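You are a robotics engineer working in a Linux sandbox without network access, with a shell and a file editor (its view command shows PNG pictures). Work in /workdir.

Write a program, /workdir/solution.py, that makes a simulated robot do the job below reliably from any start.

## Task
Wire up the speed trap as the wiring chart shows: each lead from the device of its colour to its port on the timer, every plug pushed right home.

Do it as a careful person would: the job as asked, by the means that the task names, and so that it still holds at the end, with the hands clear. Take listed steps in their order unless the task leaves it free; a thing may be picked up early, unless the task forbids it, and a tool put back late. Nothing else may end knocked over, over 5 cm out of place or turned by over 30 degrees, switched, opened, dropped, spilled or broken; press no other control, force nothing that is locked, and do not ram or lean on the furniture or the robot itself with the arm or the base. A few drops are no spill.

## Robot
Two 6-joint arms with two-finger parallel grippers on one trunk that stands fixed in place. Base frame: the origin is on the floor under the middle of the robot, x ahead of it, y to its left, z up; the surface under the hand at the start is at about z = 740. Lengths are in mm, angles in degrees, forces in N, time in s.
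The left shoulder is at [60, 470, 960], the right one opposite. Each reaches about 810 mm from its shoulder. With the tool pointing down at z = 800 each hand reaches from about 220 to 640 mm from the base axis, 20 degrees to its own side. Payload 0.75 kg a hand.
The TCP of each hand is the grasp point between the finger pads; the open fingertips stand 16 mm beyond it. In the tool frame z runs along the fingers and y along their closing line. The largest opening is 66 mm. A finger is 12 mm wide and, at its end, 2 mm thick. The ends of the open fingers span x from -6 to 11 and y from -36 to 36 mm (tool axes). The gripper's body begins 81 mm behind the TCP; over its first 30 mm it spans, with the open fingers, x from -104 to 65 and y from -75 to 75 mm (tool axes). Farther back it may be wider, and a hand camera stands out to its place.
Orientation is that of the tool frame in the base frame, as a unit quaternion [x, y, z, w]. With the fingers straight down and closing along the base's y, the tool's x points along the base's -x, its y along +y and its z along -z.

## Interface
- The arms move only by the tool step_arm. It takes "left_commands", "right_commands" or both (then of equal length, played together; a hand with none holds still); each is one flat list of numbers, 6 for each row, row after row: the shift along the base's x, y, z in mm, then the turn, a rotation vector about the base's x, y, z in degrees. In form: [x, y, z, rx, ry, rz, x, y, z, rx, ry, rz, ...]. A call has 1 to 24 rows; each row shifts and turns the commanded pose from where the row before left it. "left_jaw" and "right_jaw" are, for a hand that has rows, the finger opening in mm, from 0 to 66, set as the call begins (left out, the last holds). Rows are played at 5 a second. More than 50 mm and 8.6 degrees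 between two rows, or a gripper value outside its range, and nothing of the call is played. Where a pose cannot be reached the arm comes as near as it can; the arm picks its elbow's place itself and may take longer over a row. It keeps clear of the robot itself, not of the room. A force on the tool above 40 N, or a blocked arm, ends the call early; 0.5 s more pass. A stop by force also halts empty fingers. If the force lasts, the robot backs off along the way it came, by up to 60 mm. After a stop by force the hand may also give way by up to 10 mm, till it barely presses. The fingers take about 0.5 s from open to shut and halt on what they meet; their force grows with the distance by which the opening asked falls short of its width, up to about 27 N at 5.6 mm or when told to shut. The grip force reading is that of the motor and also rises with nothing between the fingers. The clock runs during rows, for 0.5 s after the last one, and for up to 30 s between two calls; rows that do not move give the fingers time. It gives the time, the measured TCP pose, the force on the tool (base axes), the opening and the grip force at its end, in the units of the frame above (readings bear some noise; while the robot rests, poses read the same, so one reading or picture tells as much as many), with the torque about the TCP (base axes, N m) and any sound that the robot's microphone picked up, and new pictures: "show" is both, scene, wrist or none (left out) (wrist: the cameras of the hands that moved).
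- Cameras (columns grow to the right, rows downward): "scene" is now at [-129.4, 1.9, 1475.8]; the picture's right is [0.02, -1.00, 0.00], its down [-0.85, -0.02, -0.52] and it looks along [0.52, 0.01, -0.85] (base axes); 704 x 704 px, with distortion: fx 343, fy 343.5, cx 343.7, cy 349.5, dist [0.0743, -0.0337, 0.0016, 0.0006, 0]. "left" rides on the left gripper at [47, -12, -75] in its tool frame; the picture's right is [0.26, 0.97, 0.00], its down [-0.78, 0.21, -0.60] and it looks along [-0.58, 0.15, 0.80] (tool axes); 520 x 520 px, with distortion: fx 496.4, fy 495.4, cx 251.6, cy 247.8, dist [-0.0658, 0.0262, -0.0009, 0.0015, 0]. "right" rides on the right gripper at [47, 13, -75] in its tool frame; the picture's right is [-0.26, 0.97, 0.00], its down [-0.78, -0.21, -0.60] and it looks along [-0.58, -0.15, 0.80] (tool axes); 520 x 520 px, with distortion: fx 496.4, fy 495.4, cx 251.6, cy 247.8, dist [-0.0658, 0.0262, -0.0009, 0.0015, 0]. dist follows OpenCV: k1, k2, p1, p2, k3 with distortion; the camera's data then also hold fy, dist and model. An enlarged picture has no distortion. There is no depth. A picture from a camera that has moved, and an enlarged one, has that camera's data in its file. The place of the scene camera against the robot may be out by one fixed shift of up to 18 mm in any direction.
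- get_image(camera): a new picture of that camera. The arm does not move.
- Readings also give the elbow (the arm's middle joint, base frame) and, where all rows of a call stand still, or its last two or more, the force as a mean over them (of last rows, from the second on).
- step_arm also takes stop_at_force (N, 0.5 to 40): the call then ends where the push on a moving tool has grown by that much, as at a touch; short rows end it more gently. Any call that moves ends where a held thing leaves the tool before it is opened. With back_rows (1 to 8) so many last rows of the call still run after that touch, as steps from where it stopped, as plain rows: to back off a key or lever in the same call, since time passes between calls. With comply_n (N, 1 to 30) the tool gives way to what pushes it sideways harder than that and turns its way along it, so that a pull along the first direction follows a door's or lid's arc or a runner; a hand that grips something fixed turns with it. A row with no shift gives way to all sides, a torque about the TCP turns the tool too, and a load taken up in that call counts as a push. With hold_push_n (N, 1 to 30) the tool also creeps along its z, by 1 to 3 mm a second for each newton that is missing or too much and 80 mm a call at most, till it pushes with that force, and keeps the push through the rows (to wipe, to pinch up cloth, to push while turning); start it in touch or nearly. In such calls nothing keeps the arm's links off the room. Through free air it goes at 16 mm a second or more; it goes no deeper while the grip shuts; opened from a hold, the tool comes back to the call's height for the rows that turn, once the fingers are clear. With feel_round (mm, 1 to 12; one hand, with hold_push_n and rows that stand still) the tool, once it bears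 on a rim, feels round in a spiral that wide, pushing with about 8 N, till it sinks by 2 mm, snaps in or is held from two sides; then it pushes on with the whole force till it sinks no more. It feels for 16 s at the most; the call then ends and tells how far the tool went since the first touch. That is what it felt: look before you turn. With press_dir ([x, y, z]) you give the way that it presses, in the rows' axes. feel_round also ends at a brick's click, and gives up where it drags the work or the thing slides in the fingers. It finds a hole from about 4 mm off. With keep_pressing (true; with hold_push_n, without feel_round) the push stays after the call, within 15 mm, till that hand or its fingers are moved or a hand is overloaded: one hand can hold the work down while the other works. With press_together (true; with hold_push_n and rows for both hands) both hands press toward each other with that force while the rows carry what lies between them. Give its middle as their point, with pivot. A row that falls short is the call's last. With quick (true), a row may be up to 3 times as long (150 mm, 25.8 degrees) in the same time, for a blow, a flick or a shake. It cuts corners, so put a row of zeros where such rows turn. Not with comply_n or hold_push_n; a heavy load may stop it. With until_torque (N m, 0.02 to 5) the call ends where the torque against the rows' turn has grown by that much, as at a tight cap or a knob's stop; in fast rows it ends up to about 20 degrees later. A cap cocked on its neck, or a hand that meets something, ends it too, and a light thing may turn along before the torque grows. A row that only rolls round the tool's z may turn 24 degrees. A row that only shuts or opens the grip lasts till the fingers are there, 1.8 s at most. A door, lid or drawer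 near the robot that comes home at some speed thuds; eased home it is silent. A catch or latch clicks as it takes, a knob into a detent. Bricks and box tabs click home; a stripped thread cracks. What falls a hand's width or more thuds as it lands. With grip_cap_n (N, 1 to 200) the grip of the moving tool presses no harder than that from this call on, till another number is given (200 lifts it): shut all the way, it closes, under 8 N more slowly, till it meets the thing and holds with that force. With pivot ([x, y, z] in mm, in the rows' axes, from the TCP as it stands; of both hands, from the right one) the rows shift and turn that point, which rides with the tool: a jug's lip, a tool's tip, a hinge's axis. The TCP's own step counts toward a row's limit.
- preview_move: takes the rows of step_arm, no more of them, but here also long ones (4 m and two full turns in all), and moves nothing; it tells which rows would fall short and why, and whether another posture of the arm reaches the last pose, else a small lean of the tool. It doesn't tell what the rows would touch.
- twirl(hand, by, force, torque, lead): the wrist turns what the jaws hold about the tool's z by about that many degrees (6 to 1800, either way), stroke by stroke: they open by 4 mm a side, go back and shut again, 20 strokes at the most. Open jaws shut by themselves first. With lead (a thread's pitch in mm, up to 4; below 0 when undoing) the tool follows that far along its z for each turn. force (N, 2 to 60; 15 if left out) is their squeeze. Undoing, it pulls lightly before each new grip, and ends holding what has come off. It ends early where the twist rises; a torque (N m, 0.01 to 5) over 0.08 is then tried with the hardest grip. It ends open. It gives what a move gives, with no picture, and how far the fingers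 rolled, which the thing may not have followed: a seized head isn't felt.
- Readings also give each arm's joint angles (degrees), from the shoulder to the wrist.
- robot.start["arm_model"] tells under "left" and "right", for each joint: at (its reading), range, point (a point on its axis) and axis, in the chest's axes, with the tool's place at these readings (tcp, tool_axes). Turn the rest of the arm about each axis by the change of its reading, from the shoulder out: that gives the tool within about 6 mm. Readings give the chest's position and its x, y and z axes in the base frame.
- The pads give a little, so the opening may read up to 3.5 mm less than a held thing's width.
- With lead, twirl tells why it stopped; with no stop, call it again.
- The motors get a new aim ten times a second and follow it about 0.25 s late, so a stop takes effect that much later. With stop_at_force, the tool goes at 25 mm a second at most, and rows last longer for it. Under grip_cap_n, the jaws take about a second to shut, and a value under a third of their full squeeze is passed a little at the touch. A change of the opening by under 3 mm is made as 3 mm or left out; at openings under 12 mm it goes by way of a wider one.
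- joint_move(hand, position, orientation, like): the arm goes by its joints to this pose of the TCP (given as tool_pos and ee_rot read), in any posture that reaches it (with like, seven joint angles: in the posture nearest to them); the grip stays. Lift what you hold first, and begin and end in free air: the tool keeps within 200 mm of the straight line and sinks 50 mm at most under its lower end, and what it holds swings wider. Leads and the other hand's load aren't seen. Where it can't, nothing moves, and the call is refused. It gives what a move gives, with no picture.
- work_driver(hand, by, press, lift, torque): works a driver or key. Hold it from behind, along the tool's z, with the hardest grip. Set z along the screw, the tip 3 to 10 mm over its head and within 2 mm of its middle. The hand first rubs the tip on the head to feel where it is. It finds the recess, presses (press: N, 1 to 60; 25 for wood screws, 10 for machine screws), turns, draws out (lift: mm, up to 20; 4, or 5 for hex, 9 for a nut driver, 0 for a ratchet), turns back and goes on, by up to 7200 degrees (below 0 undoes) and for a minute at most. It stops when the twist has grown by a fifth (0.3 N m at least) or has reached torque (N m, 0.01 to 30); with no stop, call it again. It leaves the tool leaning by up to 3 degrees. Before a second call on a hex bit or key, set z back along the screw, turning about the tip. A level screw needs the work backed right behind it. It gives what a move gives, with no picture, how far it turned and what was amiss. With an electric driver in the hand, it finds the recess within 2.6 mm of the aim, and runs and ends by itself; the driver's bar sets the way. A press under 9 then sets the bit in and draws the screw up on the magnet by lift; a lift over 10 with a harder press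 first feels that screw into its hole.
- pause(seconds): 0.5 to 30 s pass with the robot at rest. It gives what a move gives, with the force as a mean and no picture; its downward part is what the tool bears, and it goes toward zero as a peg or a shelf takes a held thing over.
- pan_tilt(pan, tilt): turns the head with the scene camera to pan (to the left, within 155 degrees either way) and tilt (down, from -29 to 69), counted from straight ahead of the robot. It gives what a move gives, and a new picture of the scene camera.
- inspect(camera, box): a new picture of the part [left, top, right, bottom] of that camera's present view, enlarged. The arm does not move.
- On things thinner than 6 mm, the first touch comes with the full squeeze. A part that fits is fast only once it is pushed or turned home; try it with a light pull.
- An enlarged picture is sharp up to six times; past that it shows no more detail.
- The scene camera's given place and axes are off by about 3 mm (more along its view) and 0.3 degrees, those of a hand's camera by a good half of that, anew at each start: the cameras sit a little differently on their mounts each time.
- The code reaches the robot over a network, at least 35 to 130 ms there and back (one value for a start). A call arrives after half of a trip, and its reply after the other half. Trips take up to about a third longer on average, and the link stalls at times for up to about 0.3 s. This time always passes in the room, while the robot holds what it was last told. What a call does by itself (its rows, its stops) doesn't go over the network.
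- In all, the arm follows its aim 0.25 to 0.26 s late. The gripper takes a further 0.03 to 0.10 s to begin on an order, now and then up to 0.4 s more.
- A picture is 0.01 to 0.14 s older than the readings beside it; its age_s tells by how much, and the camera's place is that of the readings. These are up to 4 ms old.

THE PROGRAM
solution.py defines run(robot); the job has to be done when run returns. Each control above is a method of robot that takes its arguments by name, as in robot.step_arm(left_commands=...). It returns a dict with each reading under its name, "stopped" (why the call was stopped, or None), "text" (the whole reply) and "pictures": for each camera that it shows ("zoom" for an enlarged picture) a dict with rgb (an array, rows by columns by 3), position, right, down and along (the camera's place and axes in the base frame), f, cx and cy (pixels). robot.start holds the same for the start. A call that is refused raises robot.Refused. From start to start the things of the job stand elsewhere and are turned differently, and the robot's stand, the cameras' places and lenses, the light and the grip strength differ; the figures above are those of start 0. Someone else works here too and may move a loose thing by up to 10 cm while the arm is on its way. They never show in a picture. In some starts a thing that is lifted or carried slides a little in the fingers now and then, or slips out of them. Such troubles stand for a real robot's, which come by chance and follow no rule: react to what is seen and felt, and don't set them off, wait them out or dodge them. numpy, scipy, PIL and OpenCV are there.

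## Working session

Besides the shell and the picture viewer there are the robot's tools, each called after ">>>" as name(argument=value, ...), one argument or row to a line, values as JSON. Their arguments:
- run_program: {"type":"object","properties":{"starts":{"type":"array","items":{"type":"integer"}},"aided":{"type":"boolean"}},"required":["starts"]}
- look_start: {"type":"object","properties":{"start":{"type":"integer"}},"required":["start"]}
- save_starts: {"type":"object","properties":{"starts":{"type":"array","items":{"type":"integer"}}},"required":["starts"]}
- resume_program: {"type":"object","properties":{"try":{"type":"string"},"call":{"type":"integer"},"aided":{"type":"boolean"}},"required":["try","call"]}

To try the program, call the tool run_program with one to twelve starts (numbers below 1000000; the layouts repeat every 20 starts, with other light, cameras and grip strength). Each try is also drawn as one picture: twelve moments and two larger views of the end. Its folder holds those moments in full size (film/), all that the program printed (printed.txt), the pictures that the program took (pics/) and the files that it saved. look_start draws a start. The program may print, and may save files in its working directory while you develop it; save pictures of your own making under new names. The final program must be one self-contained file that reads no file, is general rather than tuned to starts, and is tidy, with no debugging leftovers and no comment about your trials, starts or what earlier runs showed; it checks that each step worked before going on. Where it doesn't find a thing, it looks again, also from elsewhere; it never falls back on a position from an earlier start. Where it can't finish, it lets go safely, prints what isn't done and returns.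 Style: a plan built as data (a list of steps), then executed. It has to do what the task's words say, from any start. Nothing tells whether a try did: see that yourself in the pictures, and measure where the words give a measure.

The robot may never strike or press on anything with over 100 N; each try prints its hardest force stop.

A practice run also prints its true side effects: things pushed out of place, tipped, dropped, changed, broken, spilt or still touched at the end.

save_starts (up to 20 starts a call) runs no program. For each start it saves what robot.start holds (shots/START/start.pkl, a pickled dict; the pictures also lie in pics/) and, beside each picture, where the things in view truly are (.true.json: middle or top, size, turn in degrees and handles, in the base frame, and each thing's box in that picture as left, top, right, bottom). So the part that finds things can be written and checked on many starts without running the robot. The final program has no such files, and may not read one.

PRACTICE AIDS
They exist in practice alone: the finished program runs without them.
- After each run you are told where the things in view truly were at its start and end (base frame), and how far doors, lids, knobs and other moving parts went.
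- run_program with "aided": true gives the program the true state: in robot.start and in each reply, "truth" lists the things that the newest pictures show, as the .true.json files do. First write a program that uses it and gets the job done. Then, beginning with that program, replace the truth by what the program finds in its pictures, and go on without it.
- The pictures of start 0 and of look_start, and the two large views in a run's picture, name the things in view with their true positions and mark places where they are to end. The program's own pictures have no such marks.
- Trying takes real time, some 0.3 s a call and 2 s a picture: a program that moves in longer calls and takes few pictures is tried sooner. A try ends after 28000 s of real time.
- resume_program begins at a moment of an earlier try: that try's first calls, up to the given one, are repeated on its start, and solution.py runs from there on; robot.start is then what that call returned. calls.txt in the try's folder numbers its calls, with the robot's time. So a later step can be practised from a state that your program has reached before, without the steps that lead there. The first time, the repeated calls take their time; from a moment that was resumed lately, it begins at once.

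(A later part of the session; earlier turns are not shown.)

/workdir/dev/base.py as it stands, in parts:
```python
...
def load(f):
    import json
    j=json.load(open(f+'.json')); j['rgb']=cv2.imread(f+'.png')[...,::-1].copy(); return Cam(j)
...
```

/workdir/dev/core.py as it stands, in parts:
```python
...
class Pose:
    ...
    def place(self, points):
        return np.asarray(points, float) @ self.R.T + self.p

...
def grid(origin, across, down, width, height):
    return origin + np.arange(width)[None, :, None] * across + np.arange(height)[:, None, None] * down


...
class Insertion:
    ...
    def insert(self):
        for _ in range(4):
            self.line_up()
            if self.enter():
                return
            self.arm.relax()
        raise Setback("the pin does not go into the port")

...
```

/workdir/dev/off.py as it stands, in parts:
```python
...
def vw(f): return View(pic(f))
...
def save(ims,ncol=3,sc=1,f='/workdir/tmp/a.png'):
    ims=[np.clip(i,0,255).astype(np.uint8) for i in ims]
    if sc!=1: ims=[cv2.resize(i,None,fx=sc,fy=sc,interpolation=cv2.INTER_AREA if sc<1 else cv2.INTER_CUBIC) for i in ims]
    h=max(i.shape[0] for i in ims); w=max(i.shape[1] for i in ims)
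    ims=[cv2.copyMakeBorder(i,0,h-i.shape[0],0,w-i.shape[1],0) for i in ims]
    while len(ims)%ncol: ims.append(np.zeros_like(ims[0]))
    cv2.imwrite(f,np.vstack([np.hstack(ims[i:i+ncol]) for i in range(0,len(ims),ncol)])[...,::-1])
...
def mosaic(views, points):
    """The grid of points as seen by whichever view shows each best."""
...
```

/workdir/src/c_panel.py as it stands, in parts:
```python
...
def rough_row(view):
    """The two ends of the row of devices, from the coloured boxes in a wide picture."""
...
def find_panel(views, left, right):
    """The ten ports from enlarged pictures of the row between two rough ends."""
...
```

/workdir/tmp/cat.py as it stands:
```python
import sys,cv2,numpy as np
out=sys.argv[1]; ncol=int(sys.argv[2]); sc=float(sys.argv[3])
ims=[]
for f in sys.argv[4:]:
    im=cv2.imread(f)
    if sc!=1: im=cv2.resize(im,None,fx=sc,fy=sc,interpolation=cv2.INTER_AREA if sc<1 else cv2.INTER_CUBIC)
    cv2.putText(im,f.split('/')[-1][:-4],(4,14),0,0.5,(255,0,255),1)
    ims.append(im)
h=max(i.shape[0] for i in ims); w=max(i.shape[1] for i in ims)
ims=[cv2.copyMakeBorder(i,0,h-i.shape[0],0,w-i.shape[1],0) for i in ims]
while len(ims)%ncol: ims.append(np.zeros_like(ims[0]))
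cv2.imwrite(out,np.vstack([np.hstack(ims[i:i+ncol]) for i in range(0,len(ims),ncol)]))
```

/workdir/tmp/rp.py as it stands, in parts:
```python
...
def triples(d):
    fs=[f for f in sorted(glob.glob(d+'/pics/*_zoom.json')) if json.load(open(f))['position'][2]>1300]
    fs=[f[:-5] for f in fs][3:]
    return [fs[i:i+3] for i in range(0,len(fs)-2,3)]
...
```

>>> run_program(
  starts=[3002,3027,3050,3072,3093,3114,3137,3158,3179,3181,3206],
)

```text
start 3002: the program ran to its end; ended at 930 s after 573 calls; force stops 0; side effects: none; picture: runs/034_start3002/film.png
truly, at the start (base frame, mm): white lead middle [284.0, 173.0, 742.0]; white plug middle [397.0, 210.0, 746.0], turned -83.0 degrees; white plug middle [403.0, 164.0, 746.0], turned -83.0 degrees; green lead middle [270.0, -46.0, 742.0]; green plug middle [391.0, -37.0, 746.0], turned -97.0 degrees; green plug middle [386.0, -83.0, 746.0], turned -97.0 degrees; yellow lead middle [290.0, 260.0, 742.0]; yellow plug middle [406.0, 294.0, 746.0], turned -85.0 degrees; yellow plug middle [410.0, 248.0, 746.0], turned -85.0 degrees; blue lead middle [324.0, -196.0, 742.0]; blue plug middle [432.0, -146.0, 746.0], turned -76.0 degrees; blue plug middle [443.0, -191.0, 746.0], turned -76.0 degrees; red lead middle [314.0, 89.0, 742.0]; red plug middle [435.0, 95.0, 746.0], turned -98.0 degrees; red plug middle [429.0, 49.0, 746.0], turned -98.0 degrees
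truly, at the end (base frame, mm): white lead middle [386.0, 232.0, 758.0]; white plug middle [491.0, 335.0, 776.0], turned -90.0 degrees; white plug middle [491.0, 131.0, 776.0], turned -90.0 degrees; green lead middle [377.0, 143.0, 757.0]; green plug middle [493.0, 201.0, 776.0], turned -90.0 degrees; green plug middle [493.0, 89.0, 776.0], turned -90.0 degrees; yellow lead middle [389.0, 162.0, 762.0]; yellow plug middle [493.0, 269.0, 776.0], turned -90.0 degrees; yellow plug middle [493.0, 47.0, 776.0], turned -90.0 degrees; blue lead middle [385.0, -98.0, 762.0]; blue plug middle [490.0, 5.0, 776.0], turned -90.0 degrees; blue plug middle [491.0, -199.0, 776.0], turned -90.0 degrees; red lead middle [375.0, -76.0, 758.0]; red plug middle [493.0, -37.0, 776.0], turned -90.0 degrees; red plug middle [493.0, -107.0, 776.0], turned -90.0 degrees; red t-shirt middle [683.0, -398.0, 772.0], its own corners (two of the hem, then the upper outer ends) [[604.0, -403.0, 741.0], [676.0, -394.0, 741.0], [733.0, -497.0, 741.0], [628.0, -322.0, 741.0]], the middle of its top edge [767.0, -420.0, 745.0], 20% lying open
All ten plugs are home.

start 3027: the program ran to its end; ended at 692 s after 476 calls; force stops 0; side effects: none; picture: runs/034_start3027/film.png
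truly, at the start (base frame, mm): white lead middle [354.0, 122.0, 743.0]; white plug middle [439.0, 204.0, 746.0], turned -57.0 degrees; white plug middle [464.0, 167.0, 746.0], turned -56.0 degrees; green lead middle [277.0, -19.0, 742.0]; green plug middle [396.0, -44.0, 746.0], turned -113.0 degrees; green plug middle [377.0, -87.0, 746.0], turned -113.0 degrees; yellow lead middle [325.0, 272.0, 742.0]; yellow plug middle [423.0, 344.0, 746.0], turned -65.0 degrees; yellow plug middle [442.0, 302.0, 746.0], turned -65.0 degrees; blue lead middle [281.0, -181.0, 742.0]; blue plug middle [392.0, -137.0, 746.0], turned -79.0 degrees; blue plug middle [400.0, -183.0, 746.0], turned -79.0 degrees; red lead middle [347.0, 59.0, 745.0]; red plug middle [458.0, 103.0, 746.0], turned 114.0 degrees; red plug middle [461.0, 60.0, 746.0], turned 87.0 degrees
truly, at the end (base frame, mm): white lead middle [390.0, 220.0, 760.0]; white plug middle [491.0, 335.0, 776.0], turned -90.0 degrees; white plug middle [491.0, 131.0, 776.0], turned -90.0 degrees; green lead middle [377.0, 148.0, 760.0]; green plug middle [493.0, 201.0, 776.0], turned -90.0 degrees; green plug middle [493.0, 89.0, 776.0], turned -90.0 degrees; yellow lead middle [391.0, 174.0, 760.0]; yellow plug middle [493.0, 269.0, 776.0], turned -90.0 degrees; yellow plug middle [493.0, 47.0, 776.0], turned -90.0 degrees; blue lead middle [385.0, -98.0, 762.0]; blue plug middle [490.0, 5.0, 776.0], turned -90.0 degrees; blue plug middle [491.0, -199.0, 776.0], turned -90.0 degrees; red lead middle [381.0, -65.0, 762.0]; red plug middle [493.0, -37.0, 776.0], turned 90.0 degrees; red plug middle [493.0, -107.0, 776.0], turned 90.0 degrees; red t-shirt middle [683.0, -398.0, 772.0], its own corners (two of the hem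, then the upper outer ends) [[604.0, -403.0, 741.0], [676.0, -394.0, 741.0], [733.0, -497.0, 741.0], [628.0, -322.0, 741.0]], the middle of its top edge [767.0, -420.0, 745.0], 20% lying open
All ten plugs are home.

start 3050: the program ran to its end; ended at 792 s after 521 calls; force stops 0; side effects: none; picture: runs/034_start3050/film.png
truly, at the start (base frame, mm): white lead middle [289.0, 177.0, 742.0]; white plug middle [405.0, 205.0, 746.0], turned -87.0 degrees; white plug middle [407.0, 159.0, 746.0], turned -87.0 degrees; green lead middle [331.0, -56.0, 743.0]; green plug middle [446.0, -67.0, 746.0], turned -110.0 degrees; green plug middle [443.0, -113.0, 746.0], turned -109.0 degrees; yellow lead middle [337.0, 311.0, 742.0]; yellow plug middle [458.0, 309.0, 746.0], turned -102.0 degrees; yellow plug middle [449.0, 264.0, 746.0], turned -102.0 degrees; blue lead middle [265.0, -174.0, 742.0]; blue plug middle [372.0, -122.0, 746.0], turned -75.0 degrees; blue plug middle [384.0, -166.0, 746.0], turned -75.0 degrees; red lead middle [304.0, 4.0, 743.0]; red plug middle [428.0, 36.0, 746.0], turned -85.0 degrees; red plug middle [416.0, -4.0, 746.0], turned -79.0 degrees
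truly, at the end (base frame, mm): white lead middle [386.0, 232.0, 758.0]; white plug middle [490.0, 335.0, 776.0], turned -88.0 degrees; white plug middle [491.0, 131.0, 776.0], turned -90.0 degrees; green lead middle [377.0, 142.0, 758.0]; green plug middle [493.0, 201.0, 776.0], turned -90.0 degrees; green plug middle [493.0, 89.0, 776.0], turned -90.0 degrees; yellow lead middle [388.0, 161.0, 762.0]; yellow plug middle [493.0, 269.0, 776.0], turned -90.0 degrees; yellow plug middle [493.0, 47.0, 776.0], turned -90.0 degrees; blue lead middle [386.0, -97.0, 760.0]; blue plug middle [490.0, 5.0, 776.0], turned -90.0 degrees; blue plug middle [490.0, -199.0, 776.0], turned -90.0 degrees; red lead middle [376.0, -84.0, 758.0]; red plug middle [493.0, -37.0, 776.0], turned -90.0 degrees; red plug middle [493.0, -107.0, 776.0], turned -90.0 degrees; red t-shirt middle [683.0, -399.0, 772.0], its own corners (two of the hem, then the upper outer ends) [[604.0, -404.0, 741.0], [676.0, -394.0, 741.0], [732.0, -497.0, 741.0], [628.0, -322.0, 741.0]], the middle of its top edge [766.0, -421.0, 745.0], 20% lying open
All ten plugs are home.

start 3072: the program ran to its end; ended at 730 s after 499 calls; force stops 0; side effects: none; picture: runs/034_start3072/film.png
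truly, at the start (base frame, mm): white lead middle [325.0, 206.0, 742.0]; white plug middle [444.0, 218.0, 746.0], turned -96.0 degrees; white plug middle [439.0, 172.0, 746.0], turned -96.0 degrees; green lead middle [319.0, -75.0, 742.0]; green plug middle [431.0, -29.0, 746.0], turned -79.0 degrees; green plug middle [440.0, -74.0, 746.0], turned -79.0 degrees; yellow lead middle [324.0, 364.0, 742.0]; yellow plug middle [442.0, 334.0, 746.0], turned -116.0 degrees; yellow plug middle [422.0, 292.0, 746.0], turned -116.0 degrees; blue lead middle [338.0, -184.0, 742.0]; blue plug middle [442.0, -125.0, 746.0], turned -72.0 degrees; blue plug middle [456.0, -169.0, 746.0], turned -72.0 degrees; red lead middle [298.0, 15.0, 742.0]; red plug middle [411.0, 59.0, 746.0], turned -80.0 degrees; red plug middle [419.0, 13.0, 746.0], turned -80.0 degrees
truly, at the end (base frame, mm): white lead middle [390.0, 220.0, 760.0]; white plug middle [491.0, 335.0, 776.0], turned -90.0 degrees; white plug middle [491.0, 131.0, 776.0], turned -90.0 degrees; green lead middle [377.0, 148.0, 760.0]; green plug middle [493.0, 201.0, 776.0], turned -90.0 degrees; green plug middle [493.0, 89.0, 776.0], turned -90.0 degrees; yellow lead middle [391.0, 173.0, 760.0]; yellow plug middle [493.0, 269.0, 776.0], turned -90.0 degrees; yellow plug middle [493.0, 47.0, 776.0], turned -91.0 degrees; blue lead middle [386.0, -98.0, 758.0]; blue plug middle [490.0, 5.0, 776.0], turned -90.0 degrees; blue plug middle [491.0, -199.0, 776.0], turned -90.0 degrees; red lead middle [375.0, -76.0, 759.0]; red plug middle [493.0, -37.0, 776.0], turned -91.0 degrees; red plug middle [493.0, -107.0, 776.0], turned -90.0 degrees; red t-shirt middle [683.0, -399.0, 772.0], its own corners (two of the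 hem, then the upper outer ends) [[604.0, -404.0, 741.0], [676.0, -394.0, 741.0], [732.0, -497.0, 741.0], [628.0, -322.0, 741.0]], the middle of its top edge [766.0, -421.0, 745.0], 20% lying open
All ten plugs are home.

start 3093: the program ran to its end; ended at 764 s after 485 calls; force stops 0; side effects: none; picture: runs/034_start3093/film.png
truly, at the start (base frame, mm): white lead middle [329.0, 187.0, 742.0]; white plug middle [448.0, 178.0, 746.0], turned -106.0 degrees; white plug middle [435.0, 133.0, 746.0], turned -106.0 degrees; green lead middle [293.0, -22.0, 742.0]; green plug middle [414.0, -20.0, 746.0], turned -100.0 degrees; green plug middle [406.0, -66.0, 746.0], turned -100.0 degrees; yellow lead middle [314.0, 347.0, 742.0]; yellow plug middle [424.0, 294.0, 746.0], turned -126.0 degrees; yellow plug middle [397.0, 257.0, 746.0], turned -126.0 degrees; blue lead middle [330.0, -112.0, 742.0]; blue plug middle [449.0, -117.0, 746.0], turned -104.0 degrees; blue plug middle [438.0, -161.0, 746.0], turned -104.0 degrees; red lead middle [317.0, 49.0, 742.0]; red plug middle [438.0, 63.0, 746.0], turned -94.0 degrees; red plug middle [434.0, 17.0, 746.0], turned -94.0 degrees
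truly, at the end (base frame, mm): white lead middle [386.0, 232.0, 758.0]; white plug middle [491.0, 335.0, 776.0], turned -90.0 degrees; white plug middle [491.0, 131.0, 776.0], turned -90.0 degrees; green lead middle [377.0, 141.0, 758.0]; green plug middle [493.0, 201.0, 776.0], turned -90.0 degrees; green plug middle [493.0, 89.0, 776.0], turned -90.0 degrees; yellow lead middle [388.0, 161.0, 762.0]; yellow plug middle [493.0, 269.0, 776.0], turned -90.0 degrees; yellow plug middle [493.0, 47.0, 776.0], turned -90.0 degrees; blue lead middle [386.0, -98.0, 759.0]; blue plug middle [490.0, 5.0, 776.0], turned -90.0 degrees; blue plug middle [490.0, -199.0, 776.0], turned -90.0 degrees; red lead middle [375.0, -76.0, 759.0]; red plug middle [493.0, -37.0, 776.0], turned -90.0 degrees; red plug middle [493.0, -107.0, 776.0], turned -90.0 degrees; red t-shirt middle [683.0, -399.0, 772.0], its own corners (two of the hem, then the upper outer ends) [[604.0, -404.0, 741.0], [676.0, -394.0, 741.0], [732.0, -497.0, 741.0], [628.0, -322.0, 741.0]], the middle of its top edge [766.0, -421.0, 745.0], 20% lying open
All ten plugs are home.

start 3114: the program ran to its end; ended at 911 s after 566 calls; force stops 0; side effects: none; picture: runs/034_start3114/film.png
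truly, at the start (base frame, mm): white lead middle [367.0, 265.0, 747.0]; white plug middle [484.0, 255.0, 746.0], turned -107.0 degrees; white plug middle [470.0, 211.0, 746.0], turned -107.0 degrees; green lead middle [326.0, -14.0, 742.0]; green plug middle [438.0, 33.0, 746.0], turned -78.0 degrees; green plug middle [447.0, -12.0, 746.0], turned -79.0 degrees; yellow lead middle [284.0, 235.0, 742.0]; yellow plug middle [376.0, 313.0, 746.0], turned -60.0 degrees; yellow plug middle [399.0, 273.0, 746.0], turned -60.0 degrees; blue lead middle [381.0, -204.0, 742.0]; blue plug middle [483.0, -142.0, 746.0], turned -69.0 degrees; blue plug middle [499.0, -185.0, 746.0], turned -69.0 degrees; red lead middle [354.0, 147.0, 742.0]; red plug middle [475.0, 160.0, 746.0], turned -95.0 degrees; red plug middle [471.0, 114.0, 746.0], turned -95.0 degrees
truly, at the end (base frame, mm): white lead middle [438.0, 265.0, 760.0]; white plug middle [540.0, 385.0, 776.0], turned -89.0 degrees; white plug middle [541.0, 181.0, 776.0], turned -90.0 degrees; green lead middle [430.0, 177.0, 758.0]; green plug middle [543.0, 251.0, 776.0], turned -90.0 degrees; green plug middle [543.0, 139.0, 776.0], turned -90.0 degrees; yellow lead middle [441.0, 221.0, 761.0]; yellow plug middle [543.0, 319.0, 776.0], turned -90.0 degrees; yellow plug middle [543.0, 97.0, 776.0], turned -90.0 degrees; blue lead middle [435.0, -47.0, 762.0]; blue plug middle [540.0, 55.0, 776.0], turned -90.0 degrees; blue plug middle [540.0, -149.0, 776.0], turned -90.0 degrees; red lead middle [425.0, -24.0, 758.0]; red plug middle [543.0, 13.0, 776.0], turned -90.0 degrees; red plug middle [543.0, -57.0, 776.0], turned -90.0 degrees
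All ten plugs are home.

start 3137: the program ran to its end; ended at 1392 s after 940 calls; force stops 2, the hardest at 46 N; side effects: none; picture: runs/034_start3137/film.png
truly, at the start (base frame, mm): white lead middle [299.0, 205.0, 744.0]; white plug middle [415.0, 240.0, 746.0], turned -73.0 degrees; white plug middle [414.0, 204.0, 746.0], turned -84.0 degrees; green lead middle [329.0, 70.0, 744.0]; green plug middle [442.0, 26.0, 746.0], turned -121.0 degrees; green plug middle [417.0, -13.0, 746.0], turned -124.0 degrees; yellow lead middle [344.0, 255.0, 742.0]; yellow plug middle [435.0, 336.0, 746.0], turned -59.0 degrees; yellow plug middle [458.0, 296.0, 746.0], turned -58.0 degrees; blue lead middle [287.0, -178.0, 742.0]; blue plug middle [379.0, -103.0, 746.0], turned -62.0 degrees; blue plug middle [401.0, -143.0, 746.0], turned -62.0 degrees; red lead middle [327.0, 110.0, 743.0]; red plug middle [443.0, 151.0, 746.0], turned -82.0 degrees; red plug middle [447.0, 102.0, 746.0], turned -81.0 degrees
truly, at the end (base frame, mm): white lead middle [390.0, 262.0, 760.0]; white plug middle [490.0, 384.0, 776.0], turned -88.0 degrees; white plug middle [491.0, 181.0, 776.0], turned -90.0 degrees; green lead middle [422.0, 135.0, 773.0]; green plug middle [493.0, 251.0, 776.0], turned -89.0 degrees; green plug middle [493.0, 139.0, 776.0], turned -91.0 degrees; yellow lead middle [392.0, 217.0, 761.0]; yellow plug middle [493.0, 319.0, 776.0], turned -90.0 degrees; yellow plug middle [493.0, 97.0, 776.0], turned -90.0 degrees; blue lead middle [386.0, -46.0, 756.0]; blue plug middle [490.0, 55.0, 775.0], turned -89.0 degrees; blue plug middle [490.0, -148.0, 776.0], turned -92.0 degrees; red lead middle [401.0, 26.0, 773.0];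 red plug middle [493.0, 13.0, 776.0], turned -90.0 degrees; red plug middle [493.0, -57.0, 776.0], turned -90.0 degrees; red t-shirt middle [683.0, -348.0, 772.0], its own corners (two of the hem, then the upper outer ends) [[604.0, -353.0, 741.0], [676.0, -344.0, 741.0], [733.0, -447.0, 741.0], [628.0, -272.0, 741.0]], the middle of its top edge [767.0, -370.0, 745.0], 20% lying open
Setback in 'unhook the leads': the left hand has missed the red plug
Setback in 'unhook the leads': the left hand has missed the red plug
Setback in 'unhook the leads': the left hand has missed the red plug
Setback in 'plug the white lead into timer DC IN': the left hand has missed the white plug
Setback in 'plug the red lead into timer FINISH': the left hand has missed the red plug
Setback in 'plug the red lead into timer FINISH': the left hand has missed the red plug
Setback in 'plug the yellow lead into timer RESET': the plug does not come out of timer RESET
Setback in 'plug the yellow lead into timer RESET': no hand can take the yellow plug
Setback in 'plug the yellow lead into timer RESET': no hand can take the yellow plug
Setback in 'plug the yellow lead into timer RESET': no hand can take the yellow plug
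Setback in 'plug the yellow lead into RESET': the left hand does not hold the plug
Setback in 'plug the yellow lead into RESET': the left hand has missed the yellow plug
Setback in 'plug the yellow lead into RESET': the left hand has missed the yellow plug
All ten plugs are home.

start 3158: the program ran to its end; ended at 966 s after 634 calls; force stops 0; side effects: none; picture: runs/034_start3158/film.png
truly, at the start (base frame, mm): white lead middle [334.0, 124.0, 743.0]; white plug middle [418.0, 209.0, 746.0], turned -56.0 degrees; white plug middle [444.0, 170.0, 746.0], turned -56.0 degrees; green lead middle [353.0, 34.0, 744.0]; green plug middle [472.0, 13.0, 746.0], turned -112.0 degrees; green plug middle [457.0, -29.0, 746.0], turned -112.0 degrees; yellow lead middle [360.0, 368.0, 742.0]; yellow plug middle [478.0, 394.0, 746.0], turned -89.0 degrees; yellow plug middle [479.0, 348.0, 746.0], turned -89.0 degrees; blue lead middle [389.0, -115.0, 742.0]; blue plug middle [507.0, -102.0, 746.0], turned -95.0 degrees; blue plug middle [503.0, -148.0, 746.0], turned -95.0 degrees; red lead middle [377.0, 64.0, 744.0]; red plug middle [485.0, 113.0, 746.0], turned -82.0 degrees; red plug middle [500.0, 71.0, 746.0], turned -76.0 degrees
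truly, at the end (base frame, mm): white lead middle [446.0, 287.0, 758.0]; white plug middle [541.0, 385.0, 776.0], turned -90.0 degrees; white plug middle [541.0, 181.0, 776.0], turned -90.0 degrees; green lead middle [430.0, 210.0, 756.0]; green plug middle [543.0, 251.0, 776.0], turned -90.0 degrees; green plug middle [543.0, 139.0, 776.0], turned -90.0 degrees; yellow lead middle [439.0, 210.0, 761.0]; yellow plug middle [543.0, 319.0, 776.0], turned -90.0 degrees; yellow plug middle [543.0, 97.0, 776.0], turned -90.0 degrees; blue lead middle [435.0, -47.0, 761.0]; blue plug middle [540.0, 55.0, 776.0], turned -90.0 degrees; blue plug middle [540.0, -149.0, 776.0], turned -90.0 degrees; red lead middle [426.0, -26.0, 757.0]; red plug middle [543.0, 13.0, 776.0], turned -90.0 degrees; red plug middle [543.0, -57.0, 776.0], turned -90.0 degrees
All ten plugs are home.

start 3179: the program ran to its end; ended at 724 s after 502 calls; force stops 0; side effects: none; picture: runs/034_start3179/film.png
truly, at the start (base frame, mm): white lead middle [328.0, 82.0, 742.0]; white plug middle [437.0, 102.0, 746.0], turned -101.0 degrees; white plug middle [450.0, 57.0, 746.0], turned -95.0 degrees; green lead middle [316.0, -169.0, 742.0]; green plug middle [432.0, -136.0, 746.0], turned -85.0 degrees; green plug middle [436.0, -181.0, 746.0], turned -85.0 degrees; yellow lead middle [333.0, 159.0, 742.0]; yellow plug middle [438.0, 220.0, 746.0], turned -71.0 degrees; yellow plug middle [453.0, 176.0, 746.0], turned -71.0 degrees; blue lead middle [331.0, -258.0, 742.0]; blue plug middle [445.0, -222.0, 746.0], turned -84.0 degrees; blue plug middle [450.0, -268.0, 746.0], turned -84.0 degrees; red lead middle [308.0, 27.0, 744.0]; red plug middle [422.0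, -15.0, 746.0], turned -116.0 degrees; red plug middle [400.0, -52.0, 746.0], turned -123.0 degrees
truly, at the end (base frame, mm): white lead middle [391.0, 119.0, 760.0]; white plug middle [491.0, 235.0, 776.0], turned -90.0 degrees; white plug middle [491.0, 31.0, 776.0], turned -90.0 degrees; green lead middle [378.0, 41.0, 757.0]; green plug middle [493.0, 101.0, 776.0], turned -89.0 degrees; green plug middle [493.0, -11.0, 776.0], turned -90.0 degrees; yellow lead middle [391.0, 73.0, 762.0]; yellow plug middle [493.0, 169.0, 776.0], turned -90.0 degrees; yellow plug middle [493.0, -53.0, 776.0], turned -91.0 degrees; blue lead middle [386.0, -198.0, 758.0]; blue plug middle [491.0, -95.0, 776.0], turned -90.0 degrees; blue plug middle [491.0, -299.0, 776.0], turned -90.0 degrees; red lead middle [375.0, -176.0, 759.0]; red plug middle [493.0, -137.0, 776.0], turned -90.0 degrees; red plug middle [493.0, -207.0, 776.0], turned -90.0 degrees; red t-shirt middle [683.0, -499.0, 772.0], its own corners (two of the hem, then the upper outer ends) [[604.0, -504.0, 741.0], [676.0, -494.0, 741.0], [732.0, -597.0, 741.0], [628.0, -422.0, 741.0]], the middle of its top edge [766.0, -521.0, 745.0], 20% lying open
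All ten plugs are home.

start 3181: the program ran to its end; ended at 1000 s after 628 calls; force stops 0; side effects: none; picture: runs/034_start3181/film.png
truly, at the start (base frame, mm): white lead middle [344.0, 193.0, 742.0]; white plug middle [460.0, 217.0, 746.0], turned -90.0 degrees; white plug middle [461.0, 171.0, 746.0], turned -90.0 degrees; green lead middle [318.0, -48.0, 743.0]; green plug middle [431.0, 4.0, 746.0], turned -73.0 degrees; green plug middle [432.0, -36.0, 746.0], turned -73.0 degrees; yellow lead middle [354.0, 260.0, 742.0]; yellow plug middle [466.0, 308.0, 746.0], turned -78.0 degrees; yellow plug middle [475.0, 263.0, 746.0], turned -78.0 degrees; blue lead middle [377.0, -97.0, 744.0]; blue plug middle [494.0, -87.0, 746.0], turned -94.0 degrees; blue plug middle [492.0, -132.0, 746.0], turned -98.0 degrees; red lead middle [361.0, 82.0, 742.0]; red plug middle [483.0, 89.0, 746.0], turned -98.0 degrees; red plug middle [476.0, 43.0, 746.0], turned -98.0 degrees
truly, at the end (base frame, mm): white lead middle [436.0, 282.0, 758.0]; white plug middle [541.0, 385.0, 776.0], turned -89.0 degrees; white plug middle [541.0, 181.0, 776.0], turned -91.0 degrees; green lead middle [427.0, 191.0, 757.0]; green plug middle [543.0, 251.0, 776.0], turned -90.0 degrees; green plug middle [543.0, 139.0, 776.0], turned -90.0 degrees; yellow lead middle [439.0, 211.0, 762.0]; yellow plug middle [543.0, 319.0, 776.0], turned -90.0 degrees; yellow plug middle [543.0, 97.0, 776.0], turned -90.0 degrees; blue lead middle [435.0, -47.0, 761.0]; blue plug middle [541.0, 55.0, 776.0], turned -90.0 degrees; blue plug middle [540.0, -149.0, 776.0], turned -90.0 degrees; red lead middle [425.0, -23.0, 757.0]; red plug middle [543.0, 13.0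, 776.0], turned -90.0 degrees; red plug middle [543.0, -57.0, 776.0], turned -90.0 degrees
All ten plugs are home.

start 3206: the program ran to its end; ended at 752 s after 514 calls; force stops 0; side effects: none; picture: runs/034_start3206/film.png
truly, at the start (base frame, mm): white lead middle [294.0, 199.0, 742.0]; white plug middle [412.0, 210.0, 746.0], turned -96.0 degrees; white plug middle [407.0, 164.0, 746.0], turned -96.0 degrees; green lead middle [309.0, -23.0, 742.0]; green plug middle [429.0, -36.0, 746.0], turned -107.0 degrees; green plug middle [416.0, -80.0, 746.0], turned -107.0 degrees; yellow lead middle [326.0, 318.0, 742.0]; yellow plug middle [447.0, 331.0, 746.0], turned -95.0 degrees; yellow plug middle [443.0, 285.0, 746.0], turned -95.0 degrees; blue lead middle [328.0, -194.0, 742.0]; blue plug middle [440.0, -154.0, 746.0], turned -82.0 degrees; blue plug middle [447.0, -199.0, 746.0], turned -82.0 degrees; red lead middle [312.0, 85.0, 742.0]; red plug middle [432.0, 68.0, 746.0], turned -109.0 degrees; red plug middle [417.0, 24.0, 746.0], turned -109.0 degrees
truly, at the end (base frame, mm): white lead middle [386.0, 232.0, 757.0]; white plug middle [491.0, 335.0, 775.0], turned -89.0 degrees; white plug middle [491.0, 131.0, 776.0], turned -90.0 degrees; green lead middle [377.0, 144.0, 758.0]; green plug middle [493.0, 201.0, 776.0], turned -90.0 degrees; green plug middle [493.0, 89.0, 776.0], turned -90.0 degrees; yellow lead middle [388.0, 159.0, 762.0]; yellow plug middle [493.0, 269.0, 776.0], turned -90.0 degrees; yellow plug middle [493.0, 47.0, 776.0], turned -90.0 degrees; blue lead middle [385.0, -98.0, 762.0]; blue plug middle [490.0, 5.0, 776.0], turned -90.0 degrees; blue plug middle [490.0, -199.0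, 776.0], turned -90.0 degrees; red lead middle [376.0, -76.0, 758.0]; red plug middle [493.0, -37.0, 776.0], turned -90.0 degrees; red plug middle [493.0, -107.0, 776.0], turned -90.0 degrees; red t-shirt middle [683.0, -399.0, 772.0], its own corners (two of the hem, then the upper outer ends) [[604.0, -404.0, 741.0], [676.0, -394.0, 741.0], [732.0, -497.0, 741.0], [628.0, -322.0, 741.0]], the middle of its top edge [766.0, -421.0, 745.0], 20% lying open
All ten plugs are home.
```

View /workdir/runs/034_start3137/film.png

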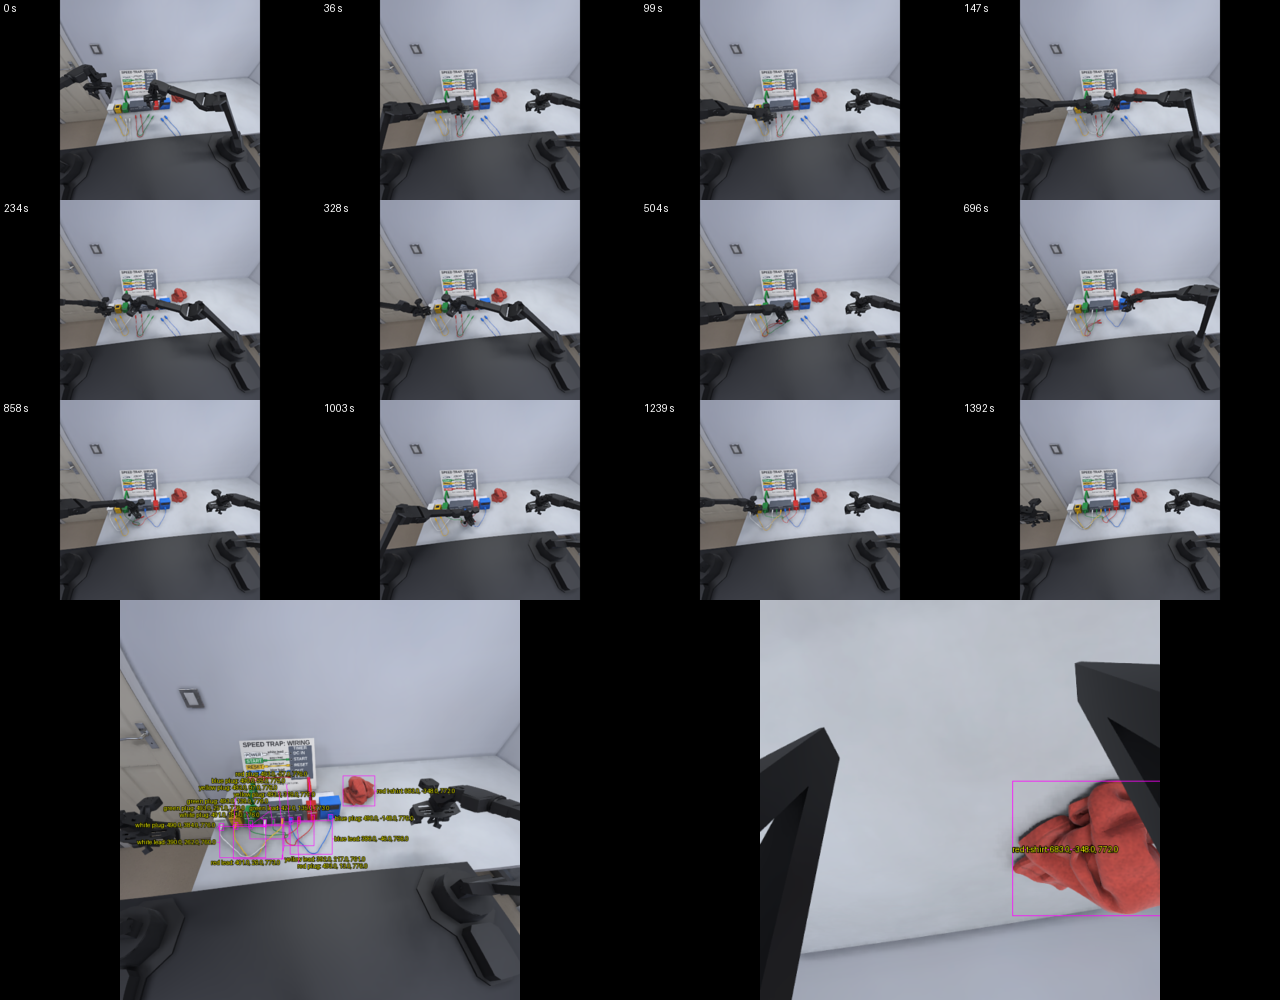

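```bash
cd /workdir && cp solution.py old/solution_034.py && cp -r src old/src_034; ls runs/034_start3137/pics | wc -l; ls runs/034_start3137/pics | head -30; head -5 runs/034_start3137/calls.txt; cat tmp/sv.sh; cat dev/off.py | head -40
```

```text
504
000_left.json
000_left.png
000_right.json
000_right.png
000_scene.json
000_scene.png
003_scene.json
003_scene.png
004_zoom.json
004_zoom.png
005_zoom.json
005_zoom.png
006_zoom.json
006_zoom.png
008_left.json
008_left.png
012_right.json
012_right.png
015_zoom.json
015_zoom.png
016_zoom.json
016_zoom.png
017_zoom.json
017_zoom.png
020_left.json
020_left.png
032_zoom.json
032_zoom.png
033_zoom.json
033_zoom.png
1 1.9 s step_arm
2 4.6 s step_arm
3 4.7 s get_image
4 4.7 s inspect
5 4.8 s inspect
#!/bin/bash
# sv.sh rundir [ncol scale first last]
python3 /workdir/tmp/cat.py /workdir/tmp/a.png ${2:-3} ${3:-0.65} $(ls $1/d*survey.jpg | sed -n "${4:-1},${5:-15}p")
import sys,json,glob,pickle,time; sys.path.insert(0,'/workdir/dev')
import numpy as np, cv2
from core import *
np.set_printoptions(precision=2,suppress=True,linewidth=200)
def pic(f):
    f=f[:-4] if f.endswith('.png') else f
    j=json.load(open(f+'.json')); j['rgb']=cv2.imread(f+'.png')[...,::-1].copy(); return j
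def vw(f): return View(pic(f))
def surveys():
    out={}
    for d in glob.glob('/workdir/runs/00[34]_start*'): out[int(d.split('start')[1])]=d
    return dict(sorted(out.items()))
def panel_of(s):
    d=surveys()[s]
    l,r=rough_row(vw(d+'/pics/001_scene'))
    return find_panel([vw(f) for f in sorted(glob.glob(d+'/pics/*zoom.png'))[1:]],l,r)
def save(ims,ncol=3,sc=1,f='/workdir/tmp/a.png'):
    ims=[np.clip(i,0,255).astype(np.uint8) for i in ims]
    if sc!=1: ims=[cv2.resize(i,None,fx=sc,fy=sc,interpolation=cv2.INTER_AREA if sc<1 else cv2.INTER_CUBIC) for i in ims]
    h=max(i.shape[0] for i in ims); w=max(i.shape[1] for i in ims)
    ims=[cv2.copyMakeBorder(i,0,h-i.shape[0],0,w-i.shape[1],0) for i in ims]
    while len(ims)%ncol: ims.append(np.zeros_like(ims[0]))
    cv2.imwrite(f,np.vstack([np.hstack(ims[i:i+ncol]) for i in range(0,len(ims),ncol)])[...,::-1])
def overlay(v,pose,colour,covers=(),sc=1,wall=None):
    im=np.clip(v.rgb,0,255).astype(np.uint8).copy()
    if sc!=1: im=cv2.resize(im,None,fx=sc,fy=sc,interpolation=cv2.INTER_CUBIC)
    e=Edges(v,colour,pose,1.0,covers,wall)
    for c in covers: cv2.polylines(im,[((Hull(v,c).pixels+.5)*sc-.5).astype(np.int32)],True,(0,255,255),1)
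    for p in v.pixels(e.points): cv2.circle(im,tuple(np.rint(((p+.5)*sc-.5)*16).astype(int)),10,(255,0,255),-1,cv2.LINE_AA,4)
    return im
def mosaic(views, points):
    """The grid of points as seen by whichever view shows each best."""
    image = np.zeros(points.shape, np.float32)
    best = np.zeros(points.shape[:2])
    for view in views:
        pixels = view.pixels(points)
        inset = np.minimum(pixels, view.size - 1 - pixels).min(-1)
        better = inset > best
        image[better] = sampled(view.rgb, pixels)[better]
        best[better] = inset[better]
```

```bash
cd /workdir && cat > tmp/cl.py <<'EOF'
# surveys of a clean-build run: cl.py rundir ncol scale first last
import sys; sys.path.insert(0,'/workdir/dev')
from off import *
d=sys.argv[1]
zs=[f[:-5] for f in sorted(glob.glob(d+'/pics/*_zoom.json'), key=lambda f:int(f.split('/')[-1].split('_')[0])) if json.load(open(f))['position'][2]>1300]
sc=sorted(glob.glob(d+'/pics/*_scene.json'))[1][:-5]
l,r=rough_row(vw(sc)); pn=find_panel([vw(f) for f in zs[:3]],l,r)
T=[zs[i:i+3] for i in range(3,len(zs)-2,3)]
times={int(x.split()[0]):x.split()[1] for x in open(d+'/calls.txt') if x[0].isdigit()}
K=1.3; ims=[]
for k,tr in list(enumerate(T))[int(sys.argv[4]):int(sys.argv[5])]:
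    pts=grid(pn.frame.place([40,pn.span[1]+65,6]),-pn.left/K,-pn.inward/K,int(K*660),420)
    im=mosaic([vw(f) for f in tr],pts).clip(0,255).astype(np.uint8).copy(); n=int(tr[0].split('/')[-1].split('_')[0])
    cv2.putText(im,f'{k} call {n} t={times.get(n)}',(5,410),0,0.8,(0,0,0),2); ims.append(im)
print(len(T)); save(ims,int(sys.argv[2]),float(sys.argv[3]))
EOF
python3 tmp/cl.py runs/034_start3137 3 0.65 0 18; grep -v -E "step_arm$|get_image$|inspect$" runs/034_start3137/calls.txt | head
```

```text
Traceback (most recent call last):
  File "/workdir/tmp/cl.py", line 13, in <module>
    im=mosaic([vw(f) for f in tr],pts).clip(0,255).astype(np.uint8).copy(); n=int(tr[0].split('/')[-1].split('_')[0])
       ^^^^^^^^^^^^^^^^^^^^^^^^^^^^^^^^^^^^
AttributeError: 'tuple' object has no attribute 'clip'
```

View /workdir/tmp/a.png

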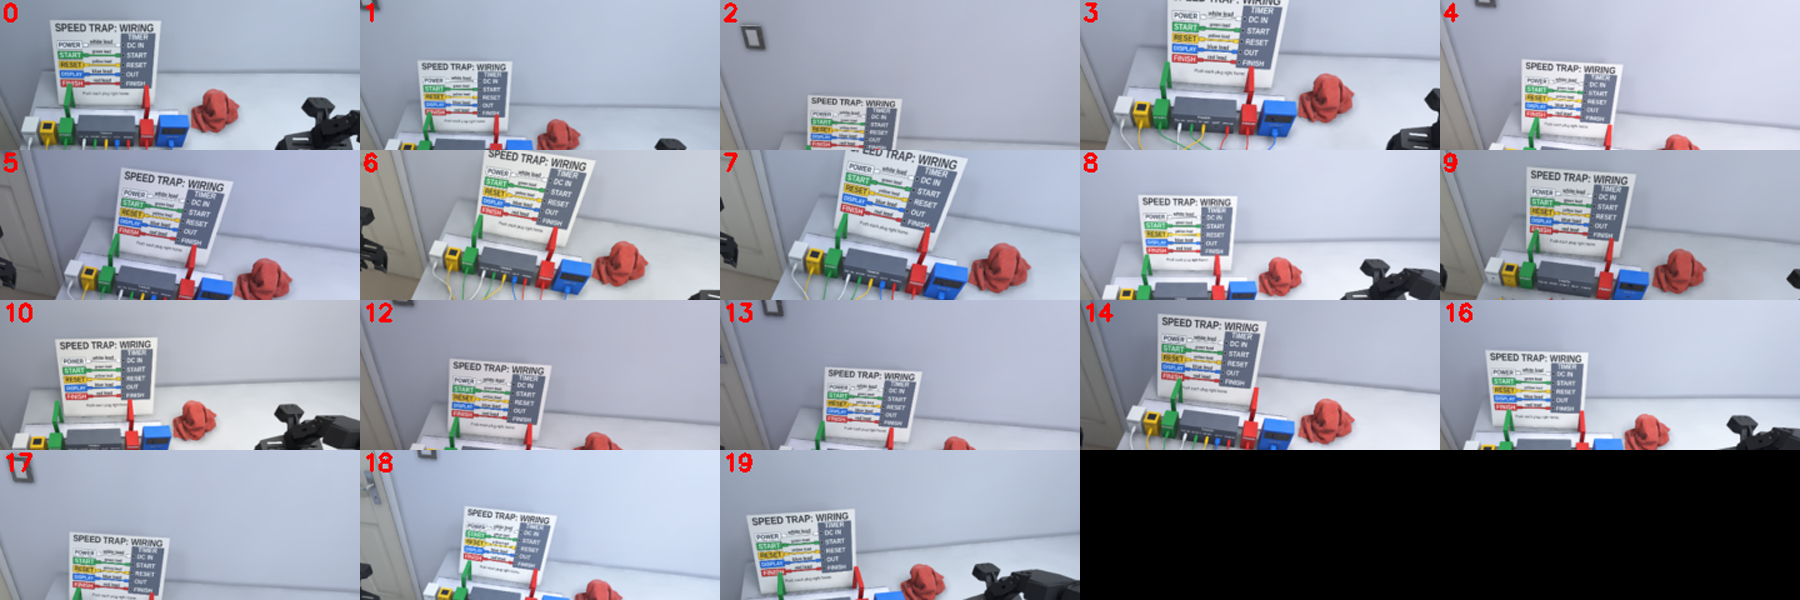

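```bash
cd /workdir && sed -i 's/,pts).clip/,pts)[0].clip/' tmp/cl.py && python3 tmp/cl.py runs/034_start3137 3 0.65 0 18
```

```text
35
```

View /workdir/tmp/a.png

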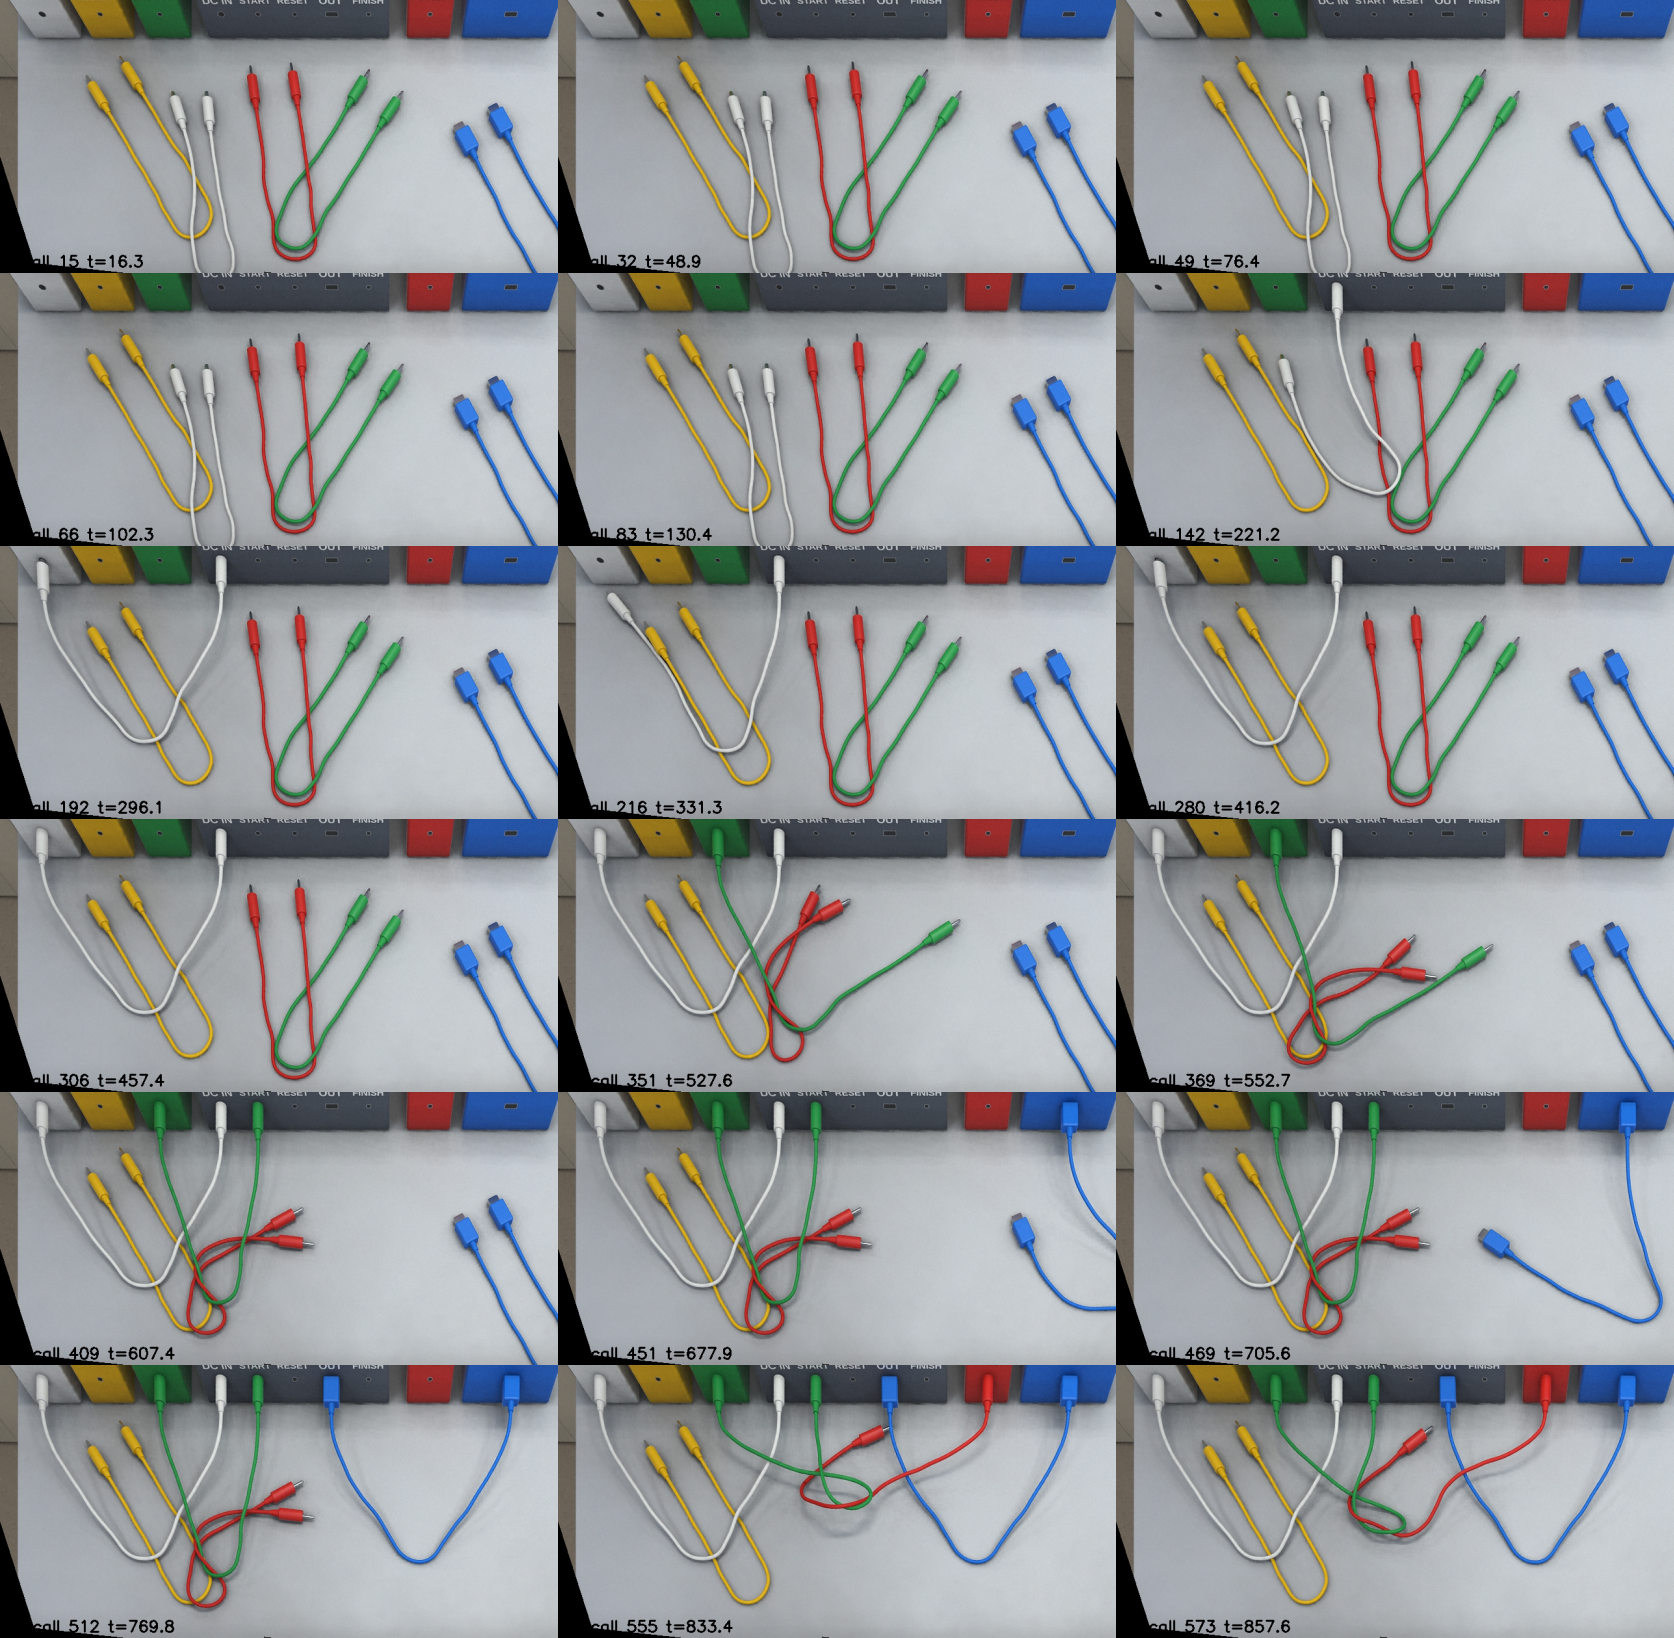

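>>> save_starts(
  starts=[3137],
)

```text
shots/3137: start.pkl, pics/000_scene.true.json, pics/000_right.true.json, pics/000_left.true.json
```

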